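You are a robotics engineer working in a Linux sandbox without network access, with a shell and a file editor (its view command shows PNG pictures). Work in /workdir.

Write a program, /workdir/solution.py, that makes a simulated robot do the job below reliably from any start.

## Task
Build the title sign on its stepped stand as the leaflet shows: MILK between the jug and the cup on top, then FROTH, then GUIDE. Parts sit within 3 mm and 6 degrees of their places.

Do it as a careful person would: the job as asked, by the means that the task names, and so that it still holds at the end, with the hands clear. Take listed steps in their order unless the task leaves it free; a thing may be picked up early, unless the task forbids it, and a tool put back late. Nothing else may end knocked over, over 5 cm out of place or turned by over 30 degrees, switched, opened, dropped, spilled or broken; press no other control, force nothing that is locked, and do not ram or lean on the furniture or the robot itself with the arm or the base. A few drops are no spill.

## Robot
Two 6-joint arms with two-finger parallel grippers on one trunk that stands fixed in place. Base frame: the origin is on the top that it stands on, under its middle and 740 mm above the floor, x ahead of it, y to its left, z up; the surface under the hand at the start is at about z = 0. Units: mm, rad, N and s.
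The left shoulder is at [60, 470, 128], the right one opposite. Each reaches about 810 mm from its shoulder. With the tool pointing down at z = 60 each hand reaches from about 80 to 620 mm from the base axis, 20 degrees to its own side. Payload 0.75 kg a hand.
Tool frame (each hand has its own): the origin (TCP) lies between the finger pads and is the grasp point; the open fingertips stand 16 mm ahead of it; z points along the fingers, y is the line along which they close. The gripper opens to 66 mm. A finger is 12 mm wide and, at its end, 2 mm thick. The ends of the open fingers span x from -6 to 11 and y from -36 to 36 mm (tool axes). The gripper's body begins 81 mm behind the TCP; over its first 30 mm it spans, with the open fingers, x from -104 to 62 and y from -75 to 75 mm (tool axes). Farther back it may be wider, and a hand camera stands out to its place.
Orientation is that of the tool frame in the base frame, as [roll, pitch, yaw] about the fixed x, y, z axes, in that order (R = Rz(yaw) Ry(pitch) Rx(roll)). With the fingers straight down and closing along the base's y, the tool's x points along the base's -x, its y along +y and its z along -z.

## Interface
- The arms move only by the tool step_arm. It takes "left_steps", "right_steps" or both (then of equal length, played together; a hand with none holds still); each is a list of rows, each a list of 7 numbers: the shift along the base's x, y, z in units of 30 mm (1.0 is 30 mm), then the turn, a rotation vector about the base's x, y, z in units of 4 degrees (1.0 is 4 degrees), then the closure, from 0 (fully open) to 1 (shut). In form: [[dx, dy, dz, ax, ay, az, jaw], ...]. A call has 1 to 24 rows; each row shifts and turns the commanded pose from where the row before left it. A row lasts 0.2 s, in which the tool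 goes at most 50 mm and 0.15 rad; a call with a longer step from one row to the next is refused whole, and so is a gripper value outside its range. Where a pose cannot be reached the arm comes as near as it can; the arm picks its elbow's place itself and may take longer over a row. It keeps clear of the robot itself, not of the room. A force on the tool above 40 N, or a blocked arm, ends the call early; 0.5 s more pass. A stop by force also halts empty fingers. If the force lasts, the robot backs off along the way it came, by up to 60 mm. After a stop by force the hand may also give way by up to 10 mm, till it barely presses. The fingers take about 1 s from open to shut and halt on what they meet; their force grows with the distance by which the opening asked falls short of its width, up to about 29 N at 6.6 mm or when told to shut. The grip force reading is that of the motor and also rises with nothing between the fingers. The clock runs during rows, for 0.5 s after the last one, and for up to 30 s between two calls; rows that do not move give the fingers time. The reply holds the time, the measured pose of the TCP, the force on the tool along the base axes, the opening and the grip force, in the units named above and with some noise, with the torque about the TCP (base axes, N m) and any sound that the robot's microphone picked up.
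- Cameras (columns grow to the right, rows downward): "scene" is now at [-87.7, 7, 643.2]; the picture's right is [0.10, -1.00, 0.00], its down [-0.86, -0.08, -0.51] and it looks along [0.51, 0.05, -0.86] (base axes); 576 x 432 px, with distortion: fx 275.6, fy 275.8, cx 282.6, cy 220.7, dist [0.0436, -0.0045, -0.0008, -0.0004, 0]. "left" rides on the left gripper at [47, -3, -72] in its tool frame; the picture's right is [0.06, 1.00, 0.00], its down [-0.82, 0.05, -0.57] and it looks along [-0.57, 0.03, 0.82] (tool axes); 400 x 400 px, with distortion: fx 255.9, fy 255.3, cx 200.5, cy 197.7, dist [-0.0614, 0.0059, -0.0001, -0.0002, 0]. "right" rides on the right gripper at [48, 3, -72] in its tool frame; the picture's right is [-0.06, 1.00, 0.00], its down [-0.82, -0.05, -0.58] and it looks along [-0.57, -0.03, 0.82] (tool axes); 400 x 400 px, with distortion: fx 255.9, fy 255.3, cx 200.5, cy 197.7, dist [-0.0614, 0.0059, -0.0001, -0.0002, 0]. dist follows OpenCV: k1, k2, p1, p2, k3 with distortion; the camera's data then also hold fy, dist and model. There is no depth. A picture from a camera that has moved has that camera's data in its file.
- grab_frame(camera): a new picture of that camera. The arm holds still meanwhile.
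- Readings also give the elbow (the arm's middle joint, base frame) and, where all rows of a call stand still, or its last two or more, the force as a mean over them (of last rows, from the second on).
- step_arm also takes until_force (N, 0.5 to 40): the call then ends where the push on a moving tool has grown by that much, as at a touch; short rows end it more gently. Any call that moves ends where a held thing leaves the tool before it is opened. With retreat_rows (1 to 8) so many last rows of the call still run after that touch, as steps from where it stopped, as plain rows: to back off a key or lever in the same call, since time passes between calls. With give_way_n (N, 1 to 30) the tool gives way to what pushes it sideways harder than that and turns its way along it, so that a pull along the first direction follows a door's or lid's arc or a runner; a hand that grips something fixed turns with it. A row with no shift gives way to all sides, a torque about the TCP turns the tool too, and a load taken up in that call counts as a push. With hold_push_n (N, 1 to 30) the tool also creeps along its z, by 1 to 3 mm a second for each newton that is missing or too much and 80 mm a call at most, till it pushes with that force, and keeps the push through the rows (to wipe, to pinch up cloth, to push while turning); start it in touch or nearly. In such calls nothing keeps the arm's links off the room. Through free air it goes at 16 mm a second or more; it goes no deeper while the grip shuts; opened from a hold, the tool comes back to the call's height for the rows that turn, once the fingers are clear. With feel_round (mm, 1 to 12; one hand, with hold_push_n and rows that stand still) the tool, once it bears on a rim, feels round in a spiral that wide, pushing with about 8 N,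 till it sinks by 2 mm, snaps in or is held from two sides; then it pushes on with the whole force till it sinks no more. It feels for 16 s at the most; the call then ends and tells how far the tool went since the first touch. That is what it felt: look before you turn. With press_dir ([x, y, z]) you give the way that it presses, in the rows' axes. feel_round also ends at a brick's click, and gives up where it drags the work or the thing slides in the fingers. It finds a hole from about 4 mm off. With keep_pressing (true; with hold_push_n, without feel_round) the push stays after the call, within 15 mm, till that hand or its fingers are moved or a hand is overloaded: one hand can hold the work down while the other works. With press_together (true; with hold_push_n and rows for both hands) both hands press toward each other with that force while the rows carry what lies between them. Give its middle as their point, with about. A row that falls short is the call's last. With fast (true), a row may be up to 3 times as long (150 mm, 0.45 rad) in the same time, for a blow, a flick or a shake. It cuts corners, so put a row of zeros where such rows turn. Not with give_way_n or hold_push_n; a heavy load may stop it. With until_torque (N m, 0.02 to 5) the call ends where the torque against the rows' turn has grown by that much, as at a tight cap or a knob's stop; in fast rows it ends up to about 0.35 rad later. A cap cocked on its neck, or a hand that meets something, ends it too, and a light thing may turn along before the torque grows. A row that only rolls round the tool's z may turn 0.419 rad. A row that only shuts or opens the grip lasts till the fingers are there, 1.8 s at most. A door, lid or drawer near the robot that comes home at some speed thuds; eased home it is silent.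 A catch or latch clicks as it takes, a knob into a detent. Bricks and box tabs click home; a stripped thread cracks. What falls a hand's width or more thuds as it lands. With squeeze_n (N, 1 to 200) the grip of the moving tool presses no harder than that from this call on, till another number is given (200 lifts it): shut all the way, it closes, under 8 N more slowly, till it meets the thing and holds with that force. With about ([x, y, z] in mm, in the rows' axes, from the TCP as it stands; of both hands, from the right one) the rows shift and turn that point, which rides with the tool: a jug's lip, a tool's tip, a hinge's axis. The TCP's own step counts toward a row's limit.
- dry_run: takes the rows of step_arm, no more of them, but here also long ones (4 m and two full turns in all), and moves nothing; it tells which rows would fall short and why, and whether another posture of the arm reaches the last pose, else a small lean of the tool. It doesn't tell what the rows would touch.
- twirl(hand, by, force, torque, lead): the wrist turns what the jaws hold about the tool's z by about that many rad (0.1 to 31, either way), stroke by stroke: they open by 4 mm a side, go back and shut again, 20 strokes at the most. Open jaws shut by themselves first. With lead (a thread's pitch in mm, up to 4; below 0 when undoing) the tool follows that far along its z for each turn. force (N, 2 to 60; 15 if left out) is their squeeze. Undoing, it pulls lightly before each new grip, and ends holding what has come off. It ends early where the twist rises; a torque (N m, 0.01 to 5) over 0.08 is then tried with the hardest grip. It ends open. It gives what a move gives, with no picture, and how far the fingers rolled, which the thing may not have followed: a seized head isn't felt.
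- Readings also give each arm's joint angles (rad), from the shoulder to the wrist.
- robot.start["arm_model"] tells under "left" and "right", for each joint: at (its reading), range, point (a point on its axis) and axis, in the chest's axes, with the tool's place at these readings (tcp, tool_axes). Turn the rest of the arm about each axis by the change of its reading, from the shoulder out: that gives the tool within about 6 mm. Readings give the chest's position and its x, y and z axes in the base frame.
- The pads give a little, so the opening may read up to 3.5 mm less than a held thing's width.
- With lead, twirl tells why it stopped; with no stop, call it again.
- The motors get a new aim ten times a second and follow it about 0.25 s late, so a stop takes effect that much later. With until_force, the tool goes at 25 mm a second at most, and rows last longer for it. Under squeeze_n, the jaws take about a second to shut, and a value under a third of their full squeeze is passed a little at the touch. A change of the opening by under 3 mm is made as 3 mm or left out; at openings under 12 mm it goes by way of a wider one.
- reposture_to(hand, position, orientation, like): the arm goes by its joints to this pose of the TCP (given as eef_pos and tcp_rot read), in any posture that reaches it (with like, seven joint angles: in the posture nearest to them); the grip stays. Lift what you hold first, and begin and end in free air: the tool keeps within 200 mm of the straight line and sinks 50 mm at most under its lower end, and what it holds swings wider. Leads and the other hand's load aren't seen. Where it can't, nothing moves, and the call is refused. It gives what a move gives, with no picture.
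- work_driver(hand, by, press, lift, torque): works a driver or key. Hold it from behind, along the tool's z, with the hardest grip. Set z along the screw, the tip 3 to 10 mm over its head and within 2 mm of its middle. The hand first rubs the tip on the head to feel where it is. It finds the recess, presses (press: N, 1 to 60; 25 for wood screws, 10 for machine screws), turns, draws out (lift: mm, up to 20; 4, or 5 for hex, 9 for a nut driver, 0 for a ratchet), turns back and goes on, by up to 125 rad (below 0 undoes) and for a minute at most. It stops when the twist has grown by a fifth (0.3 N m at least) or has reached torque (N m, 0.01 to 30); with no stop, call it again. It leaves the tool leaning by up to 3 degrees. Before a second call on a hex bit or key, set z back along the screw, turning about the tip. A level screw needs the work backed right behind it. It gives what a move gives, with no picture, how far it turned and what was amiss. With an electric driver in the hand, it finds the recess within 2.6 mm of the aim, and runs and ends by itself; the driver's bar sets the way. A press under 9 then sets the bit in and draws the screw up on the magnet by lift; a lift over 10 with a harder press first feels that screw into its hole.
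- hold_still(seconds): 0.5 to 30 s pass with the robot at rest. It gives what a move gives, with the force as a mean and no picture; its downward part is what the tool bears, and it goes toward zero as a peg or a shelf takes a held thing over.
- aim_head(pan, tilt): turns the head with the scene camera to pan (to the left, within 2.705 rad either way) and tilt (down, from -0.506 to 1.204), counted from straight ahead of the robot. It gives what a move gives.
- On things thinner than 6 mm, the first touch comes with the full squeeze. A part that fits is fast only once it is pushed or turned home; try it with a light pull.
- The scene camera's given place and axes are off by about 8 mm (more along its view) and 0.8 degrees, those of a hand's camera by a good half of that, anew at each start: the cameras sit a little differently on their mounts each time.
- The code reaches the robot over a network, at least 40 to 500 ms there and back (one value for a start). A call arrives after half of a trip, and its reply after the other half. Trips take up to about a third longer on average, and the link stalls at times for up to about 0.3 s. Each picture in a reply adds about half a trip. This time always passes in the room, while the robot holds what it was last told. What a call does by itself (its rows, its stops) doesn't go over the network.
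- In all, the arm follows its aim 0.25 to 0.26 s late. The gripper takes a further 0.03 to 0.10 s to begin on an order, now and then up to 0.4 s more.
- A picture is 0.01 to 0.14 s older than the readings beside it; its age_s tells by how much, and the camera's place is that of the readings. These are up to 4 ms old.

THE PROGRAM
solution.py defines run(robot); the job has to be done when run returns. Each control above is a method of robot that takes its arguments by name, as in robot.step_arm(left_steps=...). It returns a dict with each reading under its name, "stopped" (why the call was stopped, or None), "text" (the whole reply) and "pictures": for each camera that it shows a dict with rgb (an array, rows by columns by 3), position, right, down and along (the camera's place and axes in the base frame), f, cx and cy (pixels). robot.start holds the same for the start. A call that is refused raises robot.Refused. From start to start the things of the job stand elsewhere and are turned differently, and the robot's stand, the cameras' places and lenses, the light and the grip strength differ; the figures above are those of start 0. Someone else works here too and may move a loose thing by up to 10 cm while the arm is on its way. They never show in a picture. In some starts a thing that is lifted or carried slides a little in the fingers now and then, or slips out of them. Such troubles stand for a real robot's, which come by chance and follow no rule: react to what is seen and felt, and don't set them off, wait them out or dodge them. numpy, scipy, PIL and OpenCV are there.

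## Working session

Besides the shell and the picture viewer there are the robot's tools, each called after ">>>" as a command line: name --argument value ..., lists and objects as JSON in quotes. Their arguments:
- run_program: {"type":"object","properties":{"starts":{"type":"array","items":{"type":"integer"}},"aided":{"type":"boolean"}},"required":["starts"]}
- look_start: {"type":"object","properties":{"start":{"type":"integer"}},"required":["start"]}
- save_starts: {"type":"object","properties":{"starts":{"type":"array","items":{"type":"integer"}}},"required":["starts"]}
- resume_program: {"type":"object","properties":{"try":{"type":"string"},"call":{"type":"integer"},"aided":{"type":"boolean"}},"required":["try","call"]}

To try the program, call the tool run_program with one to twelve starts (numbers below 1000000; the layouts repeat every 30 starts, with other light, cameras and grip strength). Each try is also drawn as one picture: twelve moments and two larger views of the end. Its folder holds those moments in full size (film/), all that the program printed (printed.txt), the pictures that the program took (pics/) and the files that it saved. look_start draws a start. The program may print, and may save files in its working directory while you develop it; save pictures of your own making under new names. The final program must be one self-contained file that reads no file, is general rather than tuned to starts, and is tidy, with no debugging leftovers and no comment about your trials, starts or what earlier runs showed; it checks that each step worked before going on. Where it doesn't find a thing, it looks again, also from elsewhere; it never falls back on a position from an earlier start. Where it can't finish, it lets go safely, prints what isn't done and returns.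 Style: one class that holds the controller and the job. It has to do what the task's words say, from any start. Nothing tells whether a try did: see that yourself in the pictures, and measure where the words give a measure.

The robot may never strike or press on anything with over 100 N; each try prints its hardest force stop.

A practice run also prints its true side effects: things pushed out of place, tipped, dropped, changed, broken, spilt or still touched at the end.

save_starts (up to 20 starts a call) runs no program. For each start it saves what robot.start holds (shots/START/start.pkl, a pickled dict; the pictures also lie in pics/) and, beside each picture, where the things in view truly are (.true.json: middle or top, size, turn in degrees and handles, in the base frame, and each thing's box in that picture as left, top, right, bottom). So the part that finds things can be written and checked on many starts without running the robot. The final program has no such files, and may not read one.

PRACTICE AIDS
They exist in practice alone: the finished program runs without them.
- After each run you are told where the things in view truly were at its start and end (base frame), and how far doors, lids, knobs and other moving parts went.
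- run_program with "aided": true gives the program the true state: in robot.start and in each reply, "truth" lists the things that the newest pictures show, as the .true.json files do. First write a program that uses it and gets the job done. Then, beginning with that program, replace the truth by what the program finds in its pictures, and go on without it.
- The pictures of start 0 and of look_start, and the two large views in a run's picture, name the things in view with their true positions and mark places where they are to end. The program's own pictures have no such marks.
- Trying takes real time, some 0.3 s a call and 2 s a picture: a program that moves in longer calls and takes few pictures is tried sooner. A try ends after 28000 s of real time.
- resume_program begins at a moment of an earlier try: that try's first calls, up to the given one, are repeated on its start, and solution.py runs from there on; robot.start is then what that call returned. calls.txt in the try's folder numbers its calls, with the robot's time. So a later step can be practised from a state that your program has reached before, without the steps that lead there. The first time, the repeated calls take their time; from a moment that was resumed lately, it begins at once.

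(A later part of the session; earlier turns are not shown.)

View /workdir/tmp/a.png

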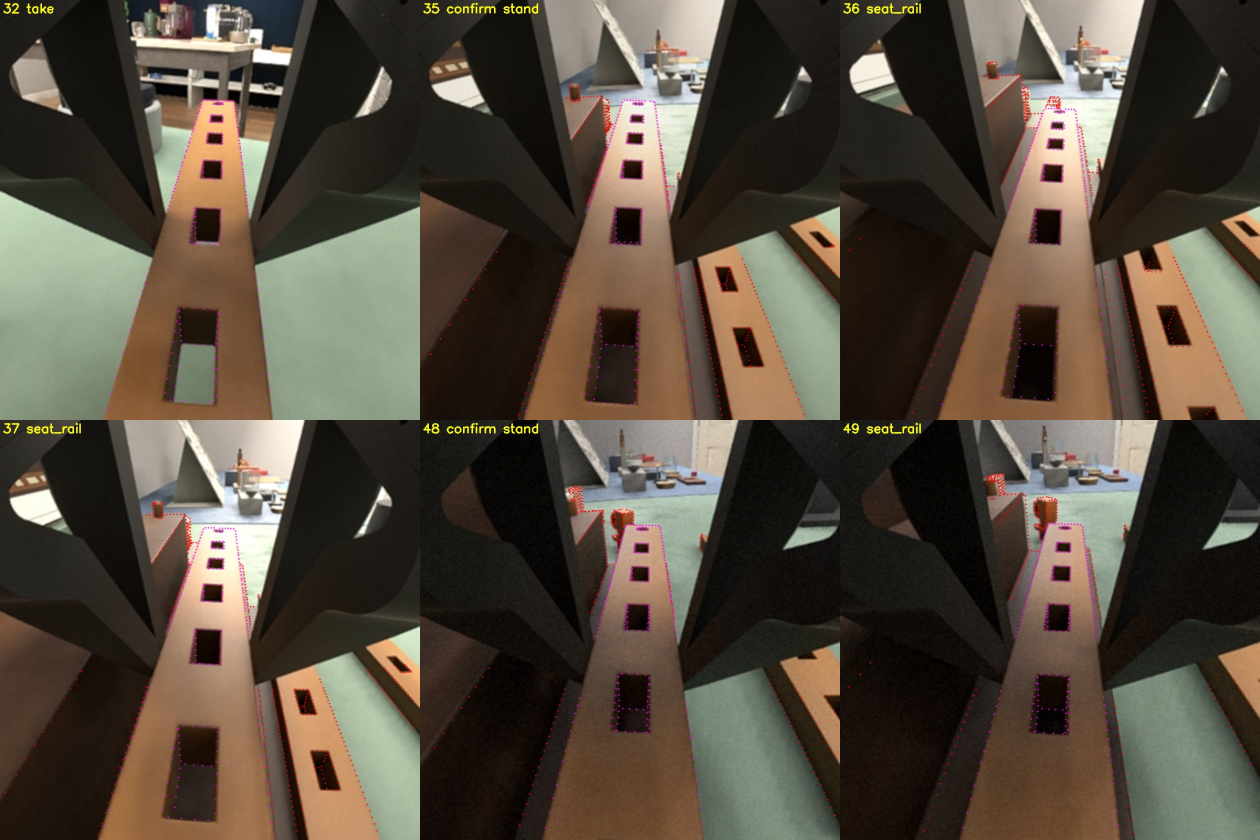

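```bash
cd /workdir; ls; wc -l src/*.py; cat build.sh
```

```text
__pycache__
ba.py
build.sh
core.py
dd.py
dev.py
devpart.py
ds.py
ev_held.py
exp_insert.py
glyphs.py
harness.py
hj.py
hv.py
kin.py
lib.py
log.txt
main_drop.py
main_full.py
main_hand.py
main_survey.py
mk_held.py
pics
runs
sheet.py
shots
solution.py
src
st.py
start0
t1.py
t10.py
t11.py
t12.py
t13.py
t14.py
t15.py
t16.py
t17.py
t18.py
t19.py
t2.py
t20.py
t21.py
t22.py
t23.py
t24.py
t25.py
t26.py
t27.py
t28.py
t29.py
t3.py
t30.py
t31.py
t32.py
t33.py
t34.py
t35.py
t36.py
t37.py
t38.py
t39.py
t4.py
t40.py
t5.py
t6.py
t7.py
t8.py
t9.py
tmp
trk.py
vis.py
    96 src/a_geometry.py
   197 src/b_shapes.py
   317 src/c_vision.py
   145 src/d_find.py
   140 src/e_arm.py
   128 src/f_plan.py
   448 src/g_core.py
   188 src/h_survey.py
   141 src/i_plan.py
   203 src/j_handle.py
   121 src/k_job.py
  2124 total
#!/bin/bash
# core.py = the real program; solution.py = core + dev hooks + main ($1)
cd /workdir && cat src/[a-z]_*.py > core.py
if [ -n "$1" ]; then cat core.py devpart.py $1 > solution.py; fi
```

```bash
cd /workdir; cat src/a_geometry.py src/b_shapes.py
```

```text
"""Builds the MILK / FROTH / GUIDE sign on its stepped stand.

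The head camera gives a rough map of the table. The hand cameras refine it by
fitting the edges of known shapes, and the same fits calibrate the arms. Each
part is looked at before it is taken, in the hand, and after it is put down.

Lengths are in mm. A pose is a 4 x 4 matrix. A part's x runs to the reader's
right, its y away from the reader and its z up.
"""
from collections import Counter
from functools import lru_cache
from itertools import product
from types import SimpleNamespace as Record

import cv2
import numpy as np
from numpy.linalg import inv, norm
from scipy.optimize import least_squares, linear_sum_assignment
from scipy.spatial.transform import Rotation

DEG = np.pi / 180
UP = np.array([0, 0, 1.0])


# ---------------------------------------------------------------- poses

def unit(v):
    return v / np.maximum(norm(v, axis=-1, keepdims=True), 1e-9)


def rot(vector):
    return cv2.Rodrigues(np.array(vector, float))[0]


def frame(place=(0, 0, 0), axes=None):
    pose = np.eye(4)
    pose[:3, 3] = place
    if axes is not None:
        pose[:3, :3] = axes
    return pose


def turn(x=0, y=0, z=0):
    """A pure turn by a rotation vector in degrees."""
    return frame(axes=rot((x * DEG, y * DEG, z * DEG)))


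def shift(x=0, y=0, z=0):
    return frame((x, y, z))


def level(x, y, z, yaw):
    return shift(x, y, z) @ turn(z=yaw)


def heading(pose):
    return np.arctan2(pose[1, 0], pose[0, 0]) / DEG


def apply(pose, points):
    return np.asarray(points) @ pose[:3, :3].T + pose[:3, 3]


def nudge(pose, step):
    """Shifts a pose and turns it about its own origin, in the outer axes."""
    return frame(pose[:3, 3] + step[:3], rot(step[3:]) @ pose[:3, :3])


def gap(to, start):
    """The nudge that takes start to `to`."""
    spin = Rotation.from_matrix(to[:3, :3] @ start[:3, :3].T).as_rotvec()
    return np.r_[to[:3, 3] - start[:3, 3], spin]


def apart(a, b):
    """Distance and angle (degrees) between two poses."""
    step = gap(a, b)
    return norm(step[:3]), norm(step[3:]) / DEG


def spread(pose, place, angle):
    """Covariance of a nudge, from deviations (mm, degrees) in the pose's axes."""
    axes = np.kron(np.eye(2), pose[:3, :3])
    sigma = np.r_[np.broadcast_to(place, 3), np.broadcast_to(angle, 3) * DEG]
    return axes * sigma ** 2 @ axes.T


def lattice(*axes):
    return np.stack(np.meshgrid(*axes, indexing='ij'), -1).reshape(-1, len(axes))


def steps(reach, step):
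    count = int(round(reach / step))
    return np.arange(-count, count + 1) * float(step)


# ---------------------------------------------------------------- shapes

def rect(u, v, width, height):
    return [(u + a * width / 2, v + b * height / 2)
            for a, b in ((-1, -1), (1, -1), (1, 1), (-1, 1))]


def arc(u, v, a, b, start=0, end=360, count=16):
    t = np.linspace(start, end, count, endpoint=abs(end - start) < 360) * DEG
    return list(zip(u + a * np.cos(t), v + b * np.sin(t)))


def mirrored(half, middle=()):
    return half + list(middle) + [(-x, z) for x, z in half[::-1]]


FOOT, TAB, THICK = 4, 11, 12
RAIL_HEIGHT, RACK_HEIGHT, PEG_X, SLOT_PITCH = 16, 20, 128, 41
STEP_SEATS = ((47, 106), (-5, 60), (-57, 14))
ROWS = (('jug', 'M', 'I', 'L', 'K', 'cup'), tuple('FROTH'), tuple('GUIDE'))
GLYPHS = {
    'D': [[(-15, 42), (-15, 0)] + arc(-2, 21, 17, 21, -90, 90, 11),
          [(-7, 34), (-7, 8)] + arc(-2, 21, 9, 13, -90, 90, 11)],
    'E': [[(-13, 42), (-13, 0), (14, 0), (14, 8), (-5, 8), (-5, 17), (10, 17),
           (10, 25), (-5, 25), (-5, 34), (14, 34), (14, 42)]],
    'F': [[(-13, 42), (-13, 0), (-5, 0), (-5, 17), (10, 17), (10, 25), (-5, 25),
           (-5, 34), (14, 34), (14, 42)]],
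    'G': [arc(0, 21, 16.3, 21, 47, 316, 17)
          + [(16, 8), (16, 23), (1, 23), (1, 15), (7.4, 15)]
          + arc(0, 21, 8, 13.2, 320, 47, 15)],
    'H': [mirrored([(7, 17), (7, 0), (15, 0), (15, 42), (7, 42), (7, 25)])],
    'I': [mirrored([(9, 0), (9, 8), (4, 8), (4, 34), (9, 34), (9, 42)])],
    'K': [[(-15, 0), (-7, 0), (-7, 14.2), (-3.3, 17), (7.3, 0), (16.8, 0), (2.2, 24),
           (16.4, 42), (6.4, 42), (-7, 26.3), (-7, 42), (-15, 42)]],
    'L': [[(-13, 0), (14, 0), (14, 8), (-5, 8), (-5, 42), (-13, 42)]],
    'M': [mirrored([(1.8, 8), (9, 24.5), (9, 0), (17, 0), (17, 42), (8, 42)], [(0, 24)])],
    'O': [arc(0, 21, 16.2, 21, count=24), arc(0, 21, 8, 13.2, count=20)],
    'R': [[(-15, 42), (-15, 0), (-7, 0), (-7, 16.4), (-2.3, 16.4), (6.5, 0), (15.8, 0),
           (6.5, 17.6)] + arc(1.1, 29.2, 13.2, 12.8, -50, 90, 8),
          [(-7, 34.1), (-7, 24.3)] + arc(1.1, 29.2, 4.9, 4.9, -90, 90, 8)],
    'T': [mirrored([(4, 0), (4, 34), (15, 34), (15, 42)])],
    'U': [[(-15, 42)] + arc(0, 14.7, 15, 14.7, 180, 360, 13) + [(15, 42), (7, 42)]
          + arc(0, 14.7, 7, 6.9, 360, 180, 9) + [(-7, 42)]],
    'jug': [[(-16, 0), (7, 0), (6.6, 10), (17, 15), (17, 36), (3, 36), (2.7, 40),
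             (-4.8, 40), (-17.3, 42), (-12.3, 31)],
            [(4, 32), (12.8, 32), (12.9, 17.5), (5.5, 13.7)]],
    'cup': [[(-14, 0), (2, 0), (4, 2.5), (-0.4, 3.7), (3, 9.7), (8, 9.5), (12, 10.7),
             (15.8, 13.8), (16.8, 18), (15.8, 22.2), (12.5, 25.8), (8, 27), (5, 27),
             (5, 30), (-17, 30), (-16, 12), (-11.7, 3.7), (-16, 2.5)],
            [(4.6, 23), (8, 23), (11.6, 21.4), (12.7, 18), (11.4, 15), (8, 13.5),
             (4.1, 13.7)]],
}
SYMMETRIC = tuple('HIMOTU')
PAINTED = {'white': [kind for kind in GLYPHS if len(kind) == 1], 'orange': ['jug', 'cup']}
INVENTORY = Counter(sum(ROWS, ()), stand=1, leaflet=1, rack=2, rail5=2, rail6=1)
PRISM_AXES = {'x': np.eye(3)[[1, 2, 0]], 'y': np.eye(3)[[0, 2, 1]], 'z': np.eye(3)}


def prism(loops, axis, start, end, paint):
    """An outline with holes, drawn out along an axis."""
    rings = []
    for number, loop in enumerate(loops):
        a = np.array(loop, float)
        b = np.roll(a, -1, 0)
        anticlockwise = np.sum(a[:, 0] * b[:, 1] - a[:, 1] * b[:, 0]) > 0
        rings.append(a if anticlockwise == (number == 0) else a[::-1])
    a = np.vstack(rings)
    return Record(rings=rings, a=a, b=np.vstack([np.roll(r, -1, 0) for r in rings]),
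                  axes=PRISM_AXES[axis], paint=paint,
                  low=np.r_[a.min(0), start], high=np.r_[a.max(0), end])


def inside(solid, points):
    """Which points of the prism's plane lie on its material."""
    a, b = solid.a, solid.b
    u, v = points[:, :1], points[:, 1:2]
    rise = np.where(b[:, 1] == a[:, 1], 1e-9, b[:, 1] - a[:, 1])
    crossing = a[:, 0] + (v - a[:, 1]) * (b[:, 0] - a[:, 0]) / rise
    return (((a[:, 1] > v) != (b[:, 1] > v)) & (u < crossing)).sum(1) % 2 == 1


SHARP, HOLLOW, ROUNDED = range(3)


def make_shape(prisms, spacing, boxes=None):
    """Samples the edges of a set of prisms, and boxes them for clearance tests."""
    rows = []

    def add(solid, p, q, normal_a, normal_b, kind):
        length = norm(q - p)
        count = max(1, int(round(length / spacing - 0.01)))
        for t in (np.arange(count) + 0.5) / count:
            vectors = np.array([p + t * (q - p), (q - p) / length, normal_a, normal_b])
            rows.append(np.r_[(vectors @ solid.axes).ravel(), kind, length / count])

    for solid in prisms:
        start, end = solid.low[2], solid.high[2]
        for ring in solid.rings:
            way = unit(np.roll(ring, -1, 0) - ring)
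            normal = np.c_[way[:, 1], -way[:, 0], np.zeros(len(way))]
            for i, (p, q) in enumerate(zip(ring, np.roll(ring, -1, 0))):
                for depth, facing in ((start, -1), (end, 1)):
                    add(solid, np.r_[p, depth], np.r_[q, depth], normal[i],
                        (0, 0, facing), SHARP)
                convex = way[i - 1, 0] * way[i, 1] > way[i - 1, 1] * way[i, 0]
                smooth = way[i - 1] @ way[i] > 0.85
                if convex or not smooth:
                    add(solid, np.r_[p, start], np.r_[p, end], normal[i - 1], normal[i],
                        ROUNDED if smooth else SHARP if convex else HOLLOW)
    rows = np.array(rows)
    if boxes is None:
        boxes = [(solid.low @ solid.axes, solid.high @ solid.axes) for solid in prisms]
    boxes = np.array(boxes, float)
    low, high = boxes[:, 0].min(0), boxes[:, 1].max(0)
    return Record(prisms=prisms, points=rows[:, :3], ways=rows[:, 3:6],
                  normal_a=rows[:, 6:9], normal_b=rows[:, 9:12], kind=rows[:, 12],
                  span=rows[:, 13], boxes=boxes, low=low, high=high, middle=(low + high) / 2,
                  radius=norm(high - low) / 2)


def piece_shape(name):
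    loops = [[(x, z + FOOT) for x, z in loop] for loop in GLYPHS[name]]
    half = THICK / 2
    return make_shape([prism(loops, 'y', -half, half, 'white' if len(name) == 1 else 'orange'),
                       prism([rect(0, 0, 34, THICK)], 'z', 0, FOOT, 'tan'),
                       prism([rect(0, 0, 18, 8)], 'z', -TAB, 0, 'tan')], 1.5)


def slot_x(index, count):
    return (index - (count - 1) / 2) * SLOT_PITCH


def rail_shape(count):
    holes = [rect(slot_x(i, count), 0, 19, 9) for i in range(count)]
    holes += [arc(x, 0, 4.7, 4.7) for x in (-PEG_X, PEG_X)]
    return make_shape([prism([rect(0, 0, 280, 27.8)] + holes, 'z', 0.3, RAIL_HEIGHT, 'tan')], 2.5)


RACK_SEATS = [((i - 1.5) * 46, y) for y in (28, -28) for i in range(4)]


def rack_shape():
    holes = [rect(x, y, 20.6, 10.2) for x, y in RACK_SEATS]
    return make_shape([prism([rect(0, 0, 188, 92)] + holes, 'z', 2, RACK_HEIGHT, 'grey')], 3)


def stand_shape():
    side = [(-78, 2), (78, 2), (78, 106), (26, 106), (26, 60), (-26, 60), (-26, 14), (-78, 14)]
    prisms = [prism([side], 'x', -142, 142, 'brown')]
    boxes = [((-142, front, 0), (142, 78, top)) for front, top in ((26, 106), (-26, 60), (-78, 14))]
    for (y, z), x in product(STEP_SEATS, (-PEG_X, PEG_X)):
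        prisms.append(prism([arc(x, y, 4, 4)], 'z', z, z + 11.5, 'tan'))
        boxes.append(((x - 4, y - 4, z), (x + 4, y + 4, z + 12)))
    return make_shape(prisms, 3, boxes)


def leaflet_shape():
    """The leaflet leaning back on its riser; the origin lies under its lower edge."""
    sheet = [(0, 106), (3, 106), (154, 365), (151, 366)]
    boxes = [((-221, -8, 0), (221, 210, 102))]
    backs = (0, 4, 8, 13, 18, 24, 32, 42, 55, 70, 90, 115, 151)
    boxes += [((-212, a, 100), (212, 190, 106 + 1.73 * b)) for a, b in zip(backs, backs[1:])]
    return make_shape([prism([sheet], 'x', -210, 210, 'paper'),
                       prism([rect(0, 101, 440, 212)], 'z', 0, 100, 'green')], 5, boxes)


SHAPES = {name: piece_shape(name) for name in GLYPHS}
SHAPES.update(rail5=rail_shape(5), rail6=rail_shape(6), rack=rack_shape(), stand=stand_shape(),
              leaflet=leaflet_shape())


def make_thing(kind, pose, parent=None):
    """A thing on the map. It is carried along when its parent is moved."""
    return Record(kind=kind, shape=SHAPES[kind], pose=pose, parent=parent, state=None)


def obstacle(pose, *boxes):
    """Something to keep clear of, given as boxes."""
    boxes = np.array(boxes, float)
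    return Record(kind='obstacle', pose=pose,
                  shape=Record(boxes=boxes, low=boxes[:, 0].min(0), high=boxes[:, 1].max(0)))


def ancestry(thing):
    while thing is not None:
        yield thing
        thing = thing.parent


def among(thing, things):
    return any(thing is other for other in things)


def middle(thing):
    return apply(thing.pose, thing.shape.middle)
```

```bash
cd /workdir; cat src/c_vision.py src/d_find.py
```

```text
# ---------------------------------------------------------------- cameras

def make_view(picture):
    axes = np.array([picture['right'], picture['down'], picture['along']]).T
    rgb = np.ascontiguousarray(picture['rgb'])
    return Record(pose=frame(picture['position'], Rotation.from_matrix(axes).as_matrix()),
                  parent=None, rgb=rgb, image=rgb.astype(np.float32),
                  focal=np.array([picture['f'], picture['fy']]),
                  centre=np.array([picture['cx'], picture['cy']]),
                  lens=np.array(picture['dist'], float), size=np.array(rgb.shape[1::-1]),
                  mask=np.zeros(rgb.shape[:2], np.uint8), edge_maps=None)


def project(view, points, pose=None):
    """Pixels and depths of points."""
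    local = apply(inv(view.pose if pose is None else pose), points)
    depth = np.maximum(local[..., 2], 1.0)
    x, y = local[..., 0] / depth, local[..., 1] / depth
    k1, k2, p1, p2 = view.lens[:4]
    r2 = np.minimum(x * x + y * y, 2.5)
    gain = 1 + r2 * (k1 + k2 * r2)
    u = x * gain + 2 * p1 * x * y + p2 * (r2 + 2 * np.minimum(x * x, 2.5))
    v = y * gain + 2 * p2 * x * y + p1 * (r2 + 2 * np.minimum(y * y, 2.5))
    return np.stack([u, v], -1) * view.focal + view.centre, local[..., 2]


def pixel_rates(view, points, normals):
    """How fast the points' images move along the normals as the points move."""
    local = apply(inv(view.pose), points)
    x, y = local[:, 0] / local[:, 2], local[:, 1] / local[:, 2]
    r2 = x * x + y * y
    k1, k2 = view.lens[:2]
    gain, scaled = 1 + r2 * (k1 + k2 * r2), normals * view.focal
    radial = (scaled[:, 0] * x + scaled[:, 1] * y) * 2 * (k1 + 2 * k2 * r2)
    a, b = scaled[:, 0] * gain + radial * x, scaled[:, 1] * gain + radial * y
    return np.c_[a, b, -a * x - b * y] / local[:, 2:] @ view.pose[:3, :3].T


def on_plane(view, pixels, height):
    """Where the rays through pixels meet a level plane."""
    matrix = np.diag(np.r_[view.focal, 1])
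    matrix[:2, 2] = view.centre
    flat = cv2.undistortPoints(np.array(pixels, float).reshape(-1, 1, 2), matrix, view.lens)
    rays = np.c_[flat[:, 0], np.ones(len(flat))] @ view.pose[:3, :3].T
    eye = view.pose[:3, 3]
    return eye + rays * ((height - eye[2]) / np.minimum(rays[:, 2:], -1e-3))


def in_sight(view, pixels, depths, margin=4):
    ok = (depths > 15) & ((pixels > margin) & (pixels < view.size - 1 - margin)).all(-1)
    return ok & (pick(view.mask, pixels) == 0)


def pick(image, pixels):
    """The image's values at the nearest pixels."""
    u = np.clip(pixels[..., 0] + 0.5, 0, image.shape[1] - 1).astype(int)
    v = np.clip(pixels[..., 1] + 0.5, 0, image.shape[0] - 1).astype(int)
    return image[v, u]


def hidden(eye, points, things):
    """Which points lie behind any of the things."""
    out = np.zeros(len(points), bool)
    way = unit(points - eye)
    ends = points - 0.8 * way
    for thing in things:
        offset = middle(thing) - eye
        near = np.flatnonzero(offset @ offset - (way @ offset) ** 2 < thing.shape.radius ** 2)
        if not len(near):
            continue
        back = inv(thing.pose)
        own_eye, own_ends = apply(back, eye), apply(back, ends[near])
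        for solid in thing.shape.prisms:
            start = solid.axes @ own_eye
            ray = own_ends @ solid.axes.T - start
            ray[np.abs(ray) < 1e-9] = 1e-9
            ta, tb = (solid.low + 0.02 - start) / ray, (solid.high - 0.02 - start) / ray
            enter = np.maximum(np.minimum(ta, tb).max(1), 0)
            leave = np.minimum(np.maximum(ta, tb).min(1), 1)
            i = np.flatnonzero((enter < leave) & ~out[near])
            if not len(i):
                continue
            p = start[:2] + enter[i, None] * ray[i, :2]
            r = (leave - enter)[i, None] * ray[i, :2]
            side = solid.b - solid.a
            dx, dy = solid.a[:, 0] - p[:, :1], solid.a[:, 1] - p[:, 1:]
            cross = r[:, :1] * side[:, 1] - r[:, 1:] * side[:, 0]
            cross[np.abs(cross) < 1e-12] = 1e-12
            t = (dx * side[:, 1] - dy * side[:, 0]) / cross
            s = (dx * r[:, 1:] - dy * r[:, :1]) / cross
            out[near[i]] = ((t > 0) & (t < 1) & (s >= 0) & (s <= 1)).any(1) | inside(solid, p + r / 2)
    return out


def image_normals(view, points, ways):
    """Pixels of edge points, the edges' normals there and pixels per mm of edge."""
    pixels = project(view, points)[0]
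    along = (project(view, points + 0.5 * ways)[0] - pixels) * 2
    return pixels, unit(along[:, ::-1] * (-1, 1)), norm(along, axis=1)


def visible_edges(view, things, blockers, spacing=3.0):
    """Points on the things' edges that the view should show, a few pixels apart."""
    eye, parts = view.pose[:3, 3], []
    for number, thing in enumerate(things):
        shape = thing.shape
        sight = unit(apply(inv(thing.pose), eye) - shape.points)
        a, b = (shape.normal_a * sight).sum(1), (shape.normal_b * sight).sum(1)
        faces = np.where(shape.kind == SHARP, np.maximum(a, b), np.minimum(a, b)) > 0.02
        points = apply(thing.pose, shape.points)
        i = np.flatnonzero(np.where(shape.kind == ROUNDED, a * b < 0, faces)
                           & in_sight(view, *project(view, points)))
        pixels, normals, scale = image_normals(view, points[i], shape.ways[i] @ thing.pose[:3, :3].T)
        count = np.floor(np.cumsum(np.minimum(scale * shape.span[i] / spacing, 1)))
        keep = np.diff(count, prepend=0) > 0
        parts.append(np.c_[np.full(len(i), number), shape.points[i], points[i], pixels, normals,
                           (a * b < 0)[i]][keep])
    rows = np.vstack(parts)
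    rows = rows[~hidden(eye, rows[:, 4:7], blockers)]
    return Record(owner=rows[:, 0].astype(int), local=rows[:, 1:4], points=rows[:, 4:7],
                  pixels=rows[:, 7:9], normals=rows[:, 9:11], outline=rows[:, 11] > 0)


def find_edges(view, pixels, normals, reach, keep=3):
    """Offsets and strengths of the strongest colour steps along each normal."""
    offsets = steps(reach + 1.5, 0.5)
    sideways = normals[:, ::-1] * (1, -1)
    spots = (pixels[:, None, None] + offsets[:, None, None] * normals[:, None, None]
             + steps(1, 1)[:, None] * sideways[:, None, None])
    spots = spots.reshape(len(pixels), -1, 2).astype(np.float32)
    strip = cv2.remap(view.image, spots[..., 0], spots[..., 1], cv2.INTER_CUBIC,
                      borderMode=cv2.BORDER_REPLICATE).reshape(len(pixels), len(offsets), -1, 3).mean(2)
    slope = norm(strip[:, 4:] + strip[:, 3:-1] - strip[:, 1:-3] - strip[:, :-4], axis=2) / 3
    a, b, c = slope[:, :-2], slope[:, 1:-1], slope[:, 2:]
    peaks = np.where((b >= a) & (b > c), b, 0)
    places = offsets[3:-3] + np.clip(0.25 * (a - c) / np.minimum(a - 2 * b + c, -1e-6), -0.5, 0.5)
    best = np.argsort(-peaks, 1)[:, :keep]
    return np.take_along_axis(places, best, 1), np.take_along_axis(peaks, best, 1)


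def edge_weights(misses, strengths, scale):
    """For each edge point, the weight and the miss of its best matching step."""
    quality = np.clip((strengths - 4) / 16, 0, 1) * np.sqrt(strengths / np.maximum(strengths[:, :1], 1))
    weights = quality / (1 + (misses / scale) ** 2) ** 2
    best = weights.argmax(1)[:, None]
    return np.take_along_axis(weights, best, 1)[:, 0], np.take_along_axis(misses, best, 1)[:, 0]


def agreement(view, things, blockers):
    """For each thing, how well its edges show (0 to 1) and how many points tell."""
    edges = visible_edges(view, things, blockers)
    counts = np.bincount(edges.owner, minlength=len(things))
    if not counts.any():
        return np.zeros(len(things)), counts
    weights = edge_weights(*find_edges(view, edges.pixels, edges.normals, 2.5), 1.2)[0]
    return np.bincount(edges.owner, weights, len(things)) / np.maximum(counts, 1), counts


def fit(view, things, blockers, movers, covariance, reaches, start=None):
    """Nudges the movers (things, or the view) till the things' edges match the picture.

    Returns the nudges and their covariance; the prior is zero with `covariance`.
    """
    everyone = [view] + list(blockers) + [t for t in things if not among(t, blockers)]
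    rest = {id(t): t.pose for t in everyone + list(movers)}
    column = {id(m): 6 * i for i, m in enumerate(movers)}

    def arrange(nudges):
        motions = {id(m): nudge(rest[id(m)], nudges[column[id(m)]:][:6]) @ inv(rest[id(m)])
                   for m in movers}
        for thing in everyone:
            thing.pose = rest[id(thing)]
            for link in ancestry(thing):
                if id(link) in motions:
                    thing.pose = motions[id(link)] @ thing.pose

    prior = normal = inv(covariance)
    nudges = np.zeros(len(prior)) if start is None else start.copy()
    arrange(nudges)
    for reach in reaches:
        edges = visible_edges(view, things, blockers)
        if len(edges.owner) < 5:
            break
        offsets, strengths = find_edges(view, edges.pixels, edges.normals, reach)
        rates = pixel_rates(view, edges.points, edges.normals)
        slopes = np.zeros((len(rates), len(prior)))
        for number, thing in enumerate(things):
            own = edges.owner == number
            for link, sign in [(view, -1)] + [(link, 1) for link in ancestry(thing)]:
                if id(link) in column:
                    lever = np.cross(edges.points[own] - link.pose[:3, 3], rates[own])
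                    slopes[own, column[id(link)]:column[id(link)] + 6] += sign * np.c_[rates[own], lever]
        change = np.zeros(len(prior))
        for round_ in range(6):
            scale = max(0.5, reach * 0.6 ** (round_ + 1))
            weights, misses = edge_weights(offsets - (slopes @ change)[:, None], strengths, scale)
            weighted = slopes.T * (weights / (2 * scale) ** 2)
            normal = prior + weighted @ slopes
            change += np.linalg.solve(normal, weighted @ misses - prior @ (nudges + change))
        nudges += change
        arrange(nudges)
    return nudges, inv(normal)


def edge_maps(view):
    """How much each pixel looks like an edge, for eight directions of its normal."""
    if view.edge_maps is None:
        soft = cv2.GaussianBlur(np.sqrt(view.image + 8), (0, 0), 1.0)
        gx, gy = cv2.Sobel(soft, -1, 1, 0), cv2.Sobel(soft, -1, 0, 1)
        xx, xy, yy = (gx * gx).sum(2), (gx * gy).sum(2), (gy * gy).sum(2)
        maps = []
        for angle in np.arange(8) * np.pi / 8:
            c, s = np.cos(angle), np.sin(angle)
            across = np.sqrt(np.maximum(c * c * xx + 2 * c * s * xy + s * s * yy, 0))
            along = np.sqrt(np.maximum(s * s * xx - 2 * c * s * xy + c * c * yy, 0))
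            strength = np.tanh(np.maximum(across - 1.5 * along - 0.5, 0) / 4).astype(np.float32)
            strength[view.mask > 0] = 0.15
            strength = cv2.GaussianBlur(strength, (0, 0), 1.5)
            strength[[0, -1]] = strength[:, [0, -1]] = 0.15
            maps.append(strength)
        view.edge_maps = np.stack(maps, -1)
    return view.edge_maps


def edge_support(view, pixels, normals):
    """Mean edge likeness of sets of pixels (sets by points by 2) with the given normals."""
    direction = np.round(np.arctan2(normals[:, 1], normals[:, 0]) / np.pi * 8).astype(int) % 8
    u, v = np.moveaxis(np.clip(pixels + 0.5, 0, view.size - 1).astype(int), -1, 0)
    return edge_maps(view)[v, u, direction].mean(-1)


def camera_guesses(view, things, span, count=4):
    """Likely camera poses, when the picture may be up to `span` pixels off the map."""
    edges = visible_edges(view, things, things, 8)
    if len(edges.owner) < 10:
        return []
    distance = np.median(project(view, edges.points)[1])
    slides, found = lattice(steps(span, 2), steps(span, 2)), []
    for roll, zoom in product(steps(span / 6, 1.5), steps(span / 450, 0.04)):
        pose = view.pose @ shift(z=zoom * distance) @ turn(z=roll)
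        pixels = project(view, edges.points, pose)[0]
        support = edge_support(view, pixels + slides[:, None], edges.normals @ rot((0, 0, roll * DEG))[:2, :2])
        du, dv = slides[support.argmax()] / view.focal / 1.1
        found.append((support.max(), pose @ frame(axes=rot((dv, -du, 0)))))
    return [pose for _, pose in sorted(found, key=lambda item: -item[0])[:count]]


def pose_guesses(view, things, blockers, poses, slides, count=4):
    """The likeliest of the poses of things[0], each with its best slide; the rest ride on it."""
    rest, found = [thing.pose for thing in things], []
    for pose in poses:
        for thing, own in zip(things, rest):
            thing.pose = pose @ inv(rest[0]) @ own
        edges = visible_edges(view, things, things + list(blockers))
        i = np.arange(len(edges.owner))[::len(edges.owner) // 150 + 1]
        if len(i) >= 10:
            pixels = project(view, edges.points[i] + slides[:, None])[0]
            support = edge_support(view, pixels, edges.normals[i])
            found.append((support.max(), frame(slides[support.argmax()]) @ pose))
    for thing, own in zip(things, rest):
        thing.pose = own
    return [pose for _, pose in sorted(found, key=lambda item: -item[0])[:count]]


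# Outline of one finger in the tool frame, with its inner tip at y = 0.
FINGER_LINES = (((-2.8, 0.25, 13), (-24, 6.14, -45), 16), ((0.75, -0.05, 16), (5.75, -0.02, 16), 5),
                ((8.88, 3.7, 12), (14.3, 15.35, -15), 12))
FINGER_TIP = np.array([(-1.75, 0, 16), (8.25, 0, 16), (8.3, 2.2, 16), (14.3, 15.4, -15),
                       (20, 21, -30), (28, 8, -48), (28, 26, -48), (30, 8, -58), (-27, 6.8, -52),
                       (-29, 7.5, -60), (-27, 26, -55), (-10, 20, -20)])
FINGER_ROOT = np.vstack([FINGER_TIP[5:11], lattice((-22, 25), (8, 60), (-72,))])


def camera_mount(view, nominal, opening):
    """The camera's true pose in the tool frame, from the outline of the open fingers."""
    points, ways = [], []
    for side, (number, (start, end, count)) in product((1, -1), enumerate(FINGER_LINES)):
        line = (np.linspace(start, end, count) + (0, opening / 2, 0)) * (1, side, 1)
        points.append(line)
        ways.append(np.tile(unit(line[1] - line[0]) * (side if number else -side), (count, 1)))
    points, ways = np.vstack(points), np.vstack(ways)
    view.pose = nominal
    normals = image_normals(view, points, ways)[1]
    shade = cv2.GaussianBlur(np.log(view.image.mean(2) + 15), (0, 0), 1.5)
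    slope = np.dstack([cv2.Sobel(shade, -1, 1, 0), cv2.Sobel(shade, -1, 0, 1)])
    slides = lattice(steps(14, 1), steps(10, 1), steps(20, 1.5))
    darkening = (pick(slope, project(view, points - slides[:, None])[0]) * normals).sum(-1)
    change = np.r_[slides[darkening.clip(-1, 1).mean(1).argmin()], 0, 0, 0]
    for reach in (4, 2, 2):
        view.pose = nudge(nominal, change)
        pixels, normals, _ = image_normals(view, points, ways)
        offsets, strengths = find_edges(view, pixels, normals, reach, 1)
        ok = (strengths[:, 0] > 10) & in_sight(view, pixels, 100)
        found = (pixels + offsets * normals)[ok]

        def misses(step):
            seen = project(view, points[ok], nudge(nominal, step))[0]
            return np.r_[((seen - found) * normals[ok]).sum(1) / 0.3, step / (5, 5, 8, .01, .01, .01)]

        change = least_squares(misses, change, loss='soft_l1', x_scale='jac').x
    return nudge(nominal, change)


def mask_hull(view, points, pose=None):
    """Masks the part of the picture that the points' hull covers."""
    between = [points + (point - points) * share for point in points for share in (0.25, 0.5, 1)]
    pixels = project(view, np.vstack(between), pose)[0].clip(-3000, 3000)
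    hull = cv2.convexHull(pixels.round().astype(np.int32))
    cv2.fillConvexPoly(view.mask, hull, 1)
    cv2.polylines(view.mask, [hull], True, 1, 6)


def mask_fingers(view, mount, opening):
    for side, part in product((1, -1), (FINGER_TIP, FINGER_ROOT)):
        mask_hull(view, (part + (0, opening / 2, 0)) * (1, side, 1), mount)


# ---------------------------------------------------------------- finding things

GRID_X, GRID_Y = np.arange(-160, 760, 4.0), np.arange(-800, 800, 4.0)
HEAD_AIMS = ((0, 1.05), (-0.6, 1.0), (0.6, 1.0))
# Paint, height and apparent size of the large things as the head sees them.
FOOTPRINTS = {'stand': ('brown', 60, 284, 210), 'rack': ('pale', 25, 188, 115),
              'rail5': ('tan', 14, 280, 30), 'rail6': ('tan', 14, 280, 30)}
# A loose piece stands on its tab or lies on either face.
RESTS = (shift(z=TAB), shift(z=THICK / 2) @ turn(x=-90), shift(z=THICK / 2) @ turn(x=90))
LOOSE = spread(np.eye(4), (3, 3, 0.4), (0.5, 0.5, 5))
IN_RACK = (0.8, 0.7, 0.25), (0.4, 0.4, 2.5)
IN_SLOT = (0.4, 0.4, 0.25), (0.4, 0.4, 1.5)
ON_PEGS = (0.5, 0.5, 0.25), (0.3, 0.1, 0.2)


def paint_masks(view):
    """Sorts the pixels by colour, judged against the green of the table."""
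    logs = np.log(cv2.GaussianBlur(view.image, (0, 0), 0.7) + 4)
    red, blue, light = logs[..., 0] - logs[..., 1], logs[..., 2] - logs[..., 1], logs[..., 1]
    lit, table = (light > 4) & (view.mask == 0), np.array([-0.14, -0.14, 5.0])
    for _ in range(5):
        near = lit & (np.hypot(red - table[0], blue - table[1]) < 0.08)
        if near.sum() > 500:
            table = np.array([np.median(part[near]) for part in (red, blue, light)])
    red, blue, light = red - table[0], blue - table[1], light - table[2]
    masks = {'green': (red < 0.09) & (red > -0.17) & (np.abs(blue) < 0.1) & (light > -0.8),
             'blue': (red < -0.05) & (red > -0.45) & (blue > 0.25) & (light > -0.8),
             'pale': (red > 0.075) & (red < 0.25) & (np.abs(blue) < 0.14) & (light > -0.75),
             'tan': (red > 0.25) & (red < 0.52) & (blue < -0.13) & (light > -0.6),
             'brown': (red > 0.25) & (red < 0.6) & (light < -0.55),
             'orange': (red > 0.56) & (blue < -0.36) & (light > -1.3)}
    halo = cv2.dilate(masks['orange'].astype(np.uint8), np.ones((7, 7))) > 0
    masks['white'] = masks['pale'] & (light > -0.4) & ~halo
    return {paint: mask & (view.mask == 0) for paint, mask in masks.items()}


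def silhouettes(view, things, margin=1):
    """The pixels that the things' prisms cover, taken as boxes."""
    mask = np.zeros(view.mask.shape, np.uint8)
    for thing in things:
        for solid in thing.shape.prisms:
            if solid.paint == 'green':
                continue
            corners = lattice(*zip(solid.low, solid.high))
            if thing.kind == 'stand' and solid.paint == 'brown':
                corners = np.array([(u, v, w) for u, v in solid.a for w in (solid.low[2], solid.high[2])])
            pixels, depths = project(view, apply(thing.pose, corners @ solid.axes))
            if (depths > 15).sum() > 2:
                hull = cv2.convexHull(pixels[depths > 15].clip(-3000, 3000).round().astype(np.int32))
                cv2.fillConvexPoly(mask, hull, 1)
    return cv2.dilate(mask, np.ones((2 * margin + 1,) * 2, np.uint8)) > 0


def footprint_matches(view, mask, height, length, width, count):
    """Level poses at which a rectangle of this size is best filled by the mask."""
    pixels, depths = project(view, lattice(GRID_X, GRID_Y, [height]))
    plan = (pick(mask, pixels) & in_sight(view, pixels, depths)).reshape(len(GRID_X), -1).astype(np.float32)
    offsets, yaws, fills = steps(np.hypot(length, width) / 2 + 16, 4), np.arange(-180, 0, 3), []
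    for yaw in yaws:
        local = np.abs(apply(turn(z=-yaw), lattice(offsets, offsets, [0]))[:, :2])
        beyond = (local - (length / 2, width / 2)).max(1).reshape(len(offsets), -1)
        body, rim = beyond <= 0, (beyond > 4) & (beyond < 16)
        fills.append(cv2.filter2D(plan, -1, body / body.sum() - 0.6 * rim / rim.sum(),
                                  borderType=cv2.BORDER_CONSTANT))
    best, way, found = np.max(fills, 0), np.argmax(fills, 0), []
    while len(found) < count and best.max() > 0.3:
        i, j = np.unravel_index(best.argmax(), best.shape)
        found.append(level(GRID_X[i], GRID_Y[j], 0, yaws[way[i, j]]))
        local = np.abs(apply(inv(found[-1]), lattice(GRID_X, GRID_Y, [0]))[:, :2])
        best[(local < (length * 0.7, width * 0.8)).all(1).reshape(best.shape)] = 0
    return found


def sightings(view, things):
    """Paint and middle pixel of each patch of a piece's colour that the things don't explain."""
    masks, found = paint_masks(view), []
    for paint in ('orange', 'white'):
        alike = [t for t in things if paint == 'white' or t.kind not in ('stand', 'rack')]
        mask = masks[paint] & ~silhouettes(view, alike, 2)
        joined = cv2.morphologyEx(mask.astype(np.uint8), cv2.MORPH_CLOSE, np.ones((3, 3)))
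        count, labels, stats, middles = cv2.connectedComponentsWithStats(joined)
        for i in range(1, count):
            place = on_plane(view, middles[i], 25)[0]
            scale = norm(place - view.pose[:3, 3]) / view.focal[0]
            area, extent = stats[i, 4] * scale ** 2, stats[i, 2:4].max() * scale
            if area < (60 if paint == 'orange' else 120) or extent > 95 or not within_reach(place):
                continue
            patch = (labels == i).astype(np.uint8)
            ring = cv2.dilate(patch, np.ones((11, 11))) > cv2.dilate(patch, np.ones((5, 5)))
            merit = masks['green'][ring].mean() + min(area / 500, 1) + (paint == 'orange')
            found.append(Record(paint=paint, place=place, pixel=middles[i], merit=merit))
    return sorted(found, key=lambda sighting: -sighting.merit)


def within_reach(place):
    nearest = min(norm((place - shoulder(side))[:2]) for side in SIDES.values())
    return place[0] > -120 and abs(place[1]) < 680 and 115 < nearest < 720 and norm(place[:2]) > 65


def clutter_heights(view, known):
    """For each cell of the table, how tall something unknown standing there could be."""
    masks = paint_masks(view)
    bare = (masks['green'] | masks['blue'] | known).astype(np.uint8)
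    bare = cv2.morphologyEx(bare, cv2.MORPH_CLOSE, np.ones((6, 6)))
    cells = lattice(GRID_X, GRID_Y, [0])
    heights, covered = np.zeros(len(cells)), np.arange(len(cells))
    for height in range(0, 300, 10):
        pixels, depths = project(view, cells[covered] + (0, 0, height))
        covered = covered[(pick(bare, pixels) == 0) & in_sight(view, pixels, depths)]
        heights[covered] += 10
    return cv2.dilate(heights.reshape(len(GRID_X), -1), np.ones((5, 5)))


def cell_values(grid, points):
    return pick(grid, (points[:, 1::-1] - (GRID_Y[0], GRID_X[0])) / 4)


def best_fit(view, thing, blockers, guesses, doubt, reaches=(4, 2, 2)):
    """Fits one thing from each guess; returns the best evidence, score and pose."""
    best = -np.inf, 0.0, thing.pose
    for guess in guesses:
        thing.pose = guess
        fit(view, [thing], blockers + [thing], [thing], doubt, reaches)
        (score,), (count,) = agreement(view, [thing], blockers + [thing])
        if (score - 0.4) * count > best[0] and count > 5:
            best = (score - 0.4) * count, score * count / (count + 5), thing.pose
    return best


def level_slides(reach, step):
    return lattice(steps(reach, step), steps(reach, step), [0])


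def resting_guesses(view, thing, blockers, pixel, floor):
    """Likely poses of a loose piece that shows at this pixel, on a surface of this height."""
    guesses = []
    for rest in RESTS:
        centre = apply(rest, (0, 0, FOOT + 19))
        place = on_plane(view, pixel, floor + centre[2])[0]
        poses = [frame(place) @ turn(z=yaw) @ frame(-centre) @ rest for yaw in range(0, 360, 10)]
        thing.pose = poses[0]
        guesses += pose_guesses(view, [thing], blockers, poses, level_slides(22, 2))
    return guesses
```

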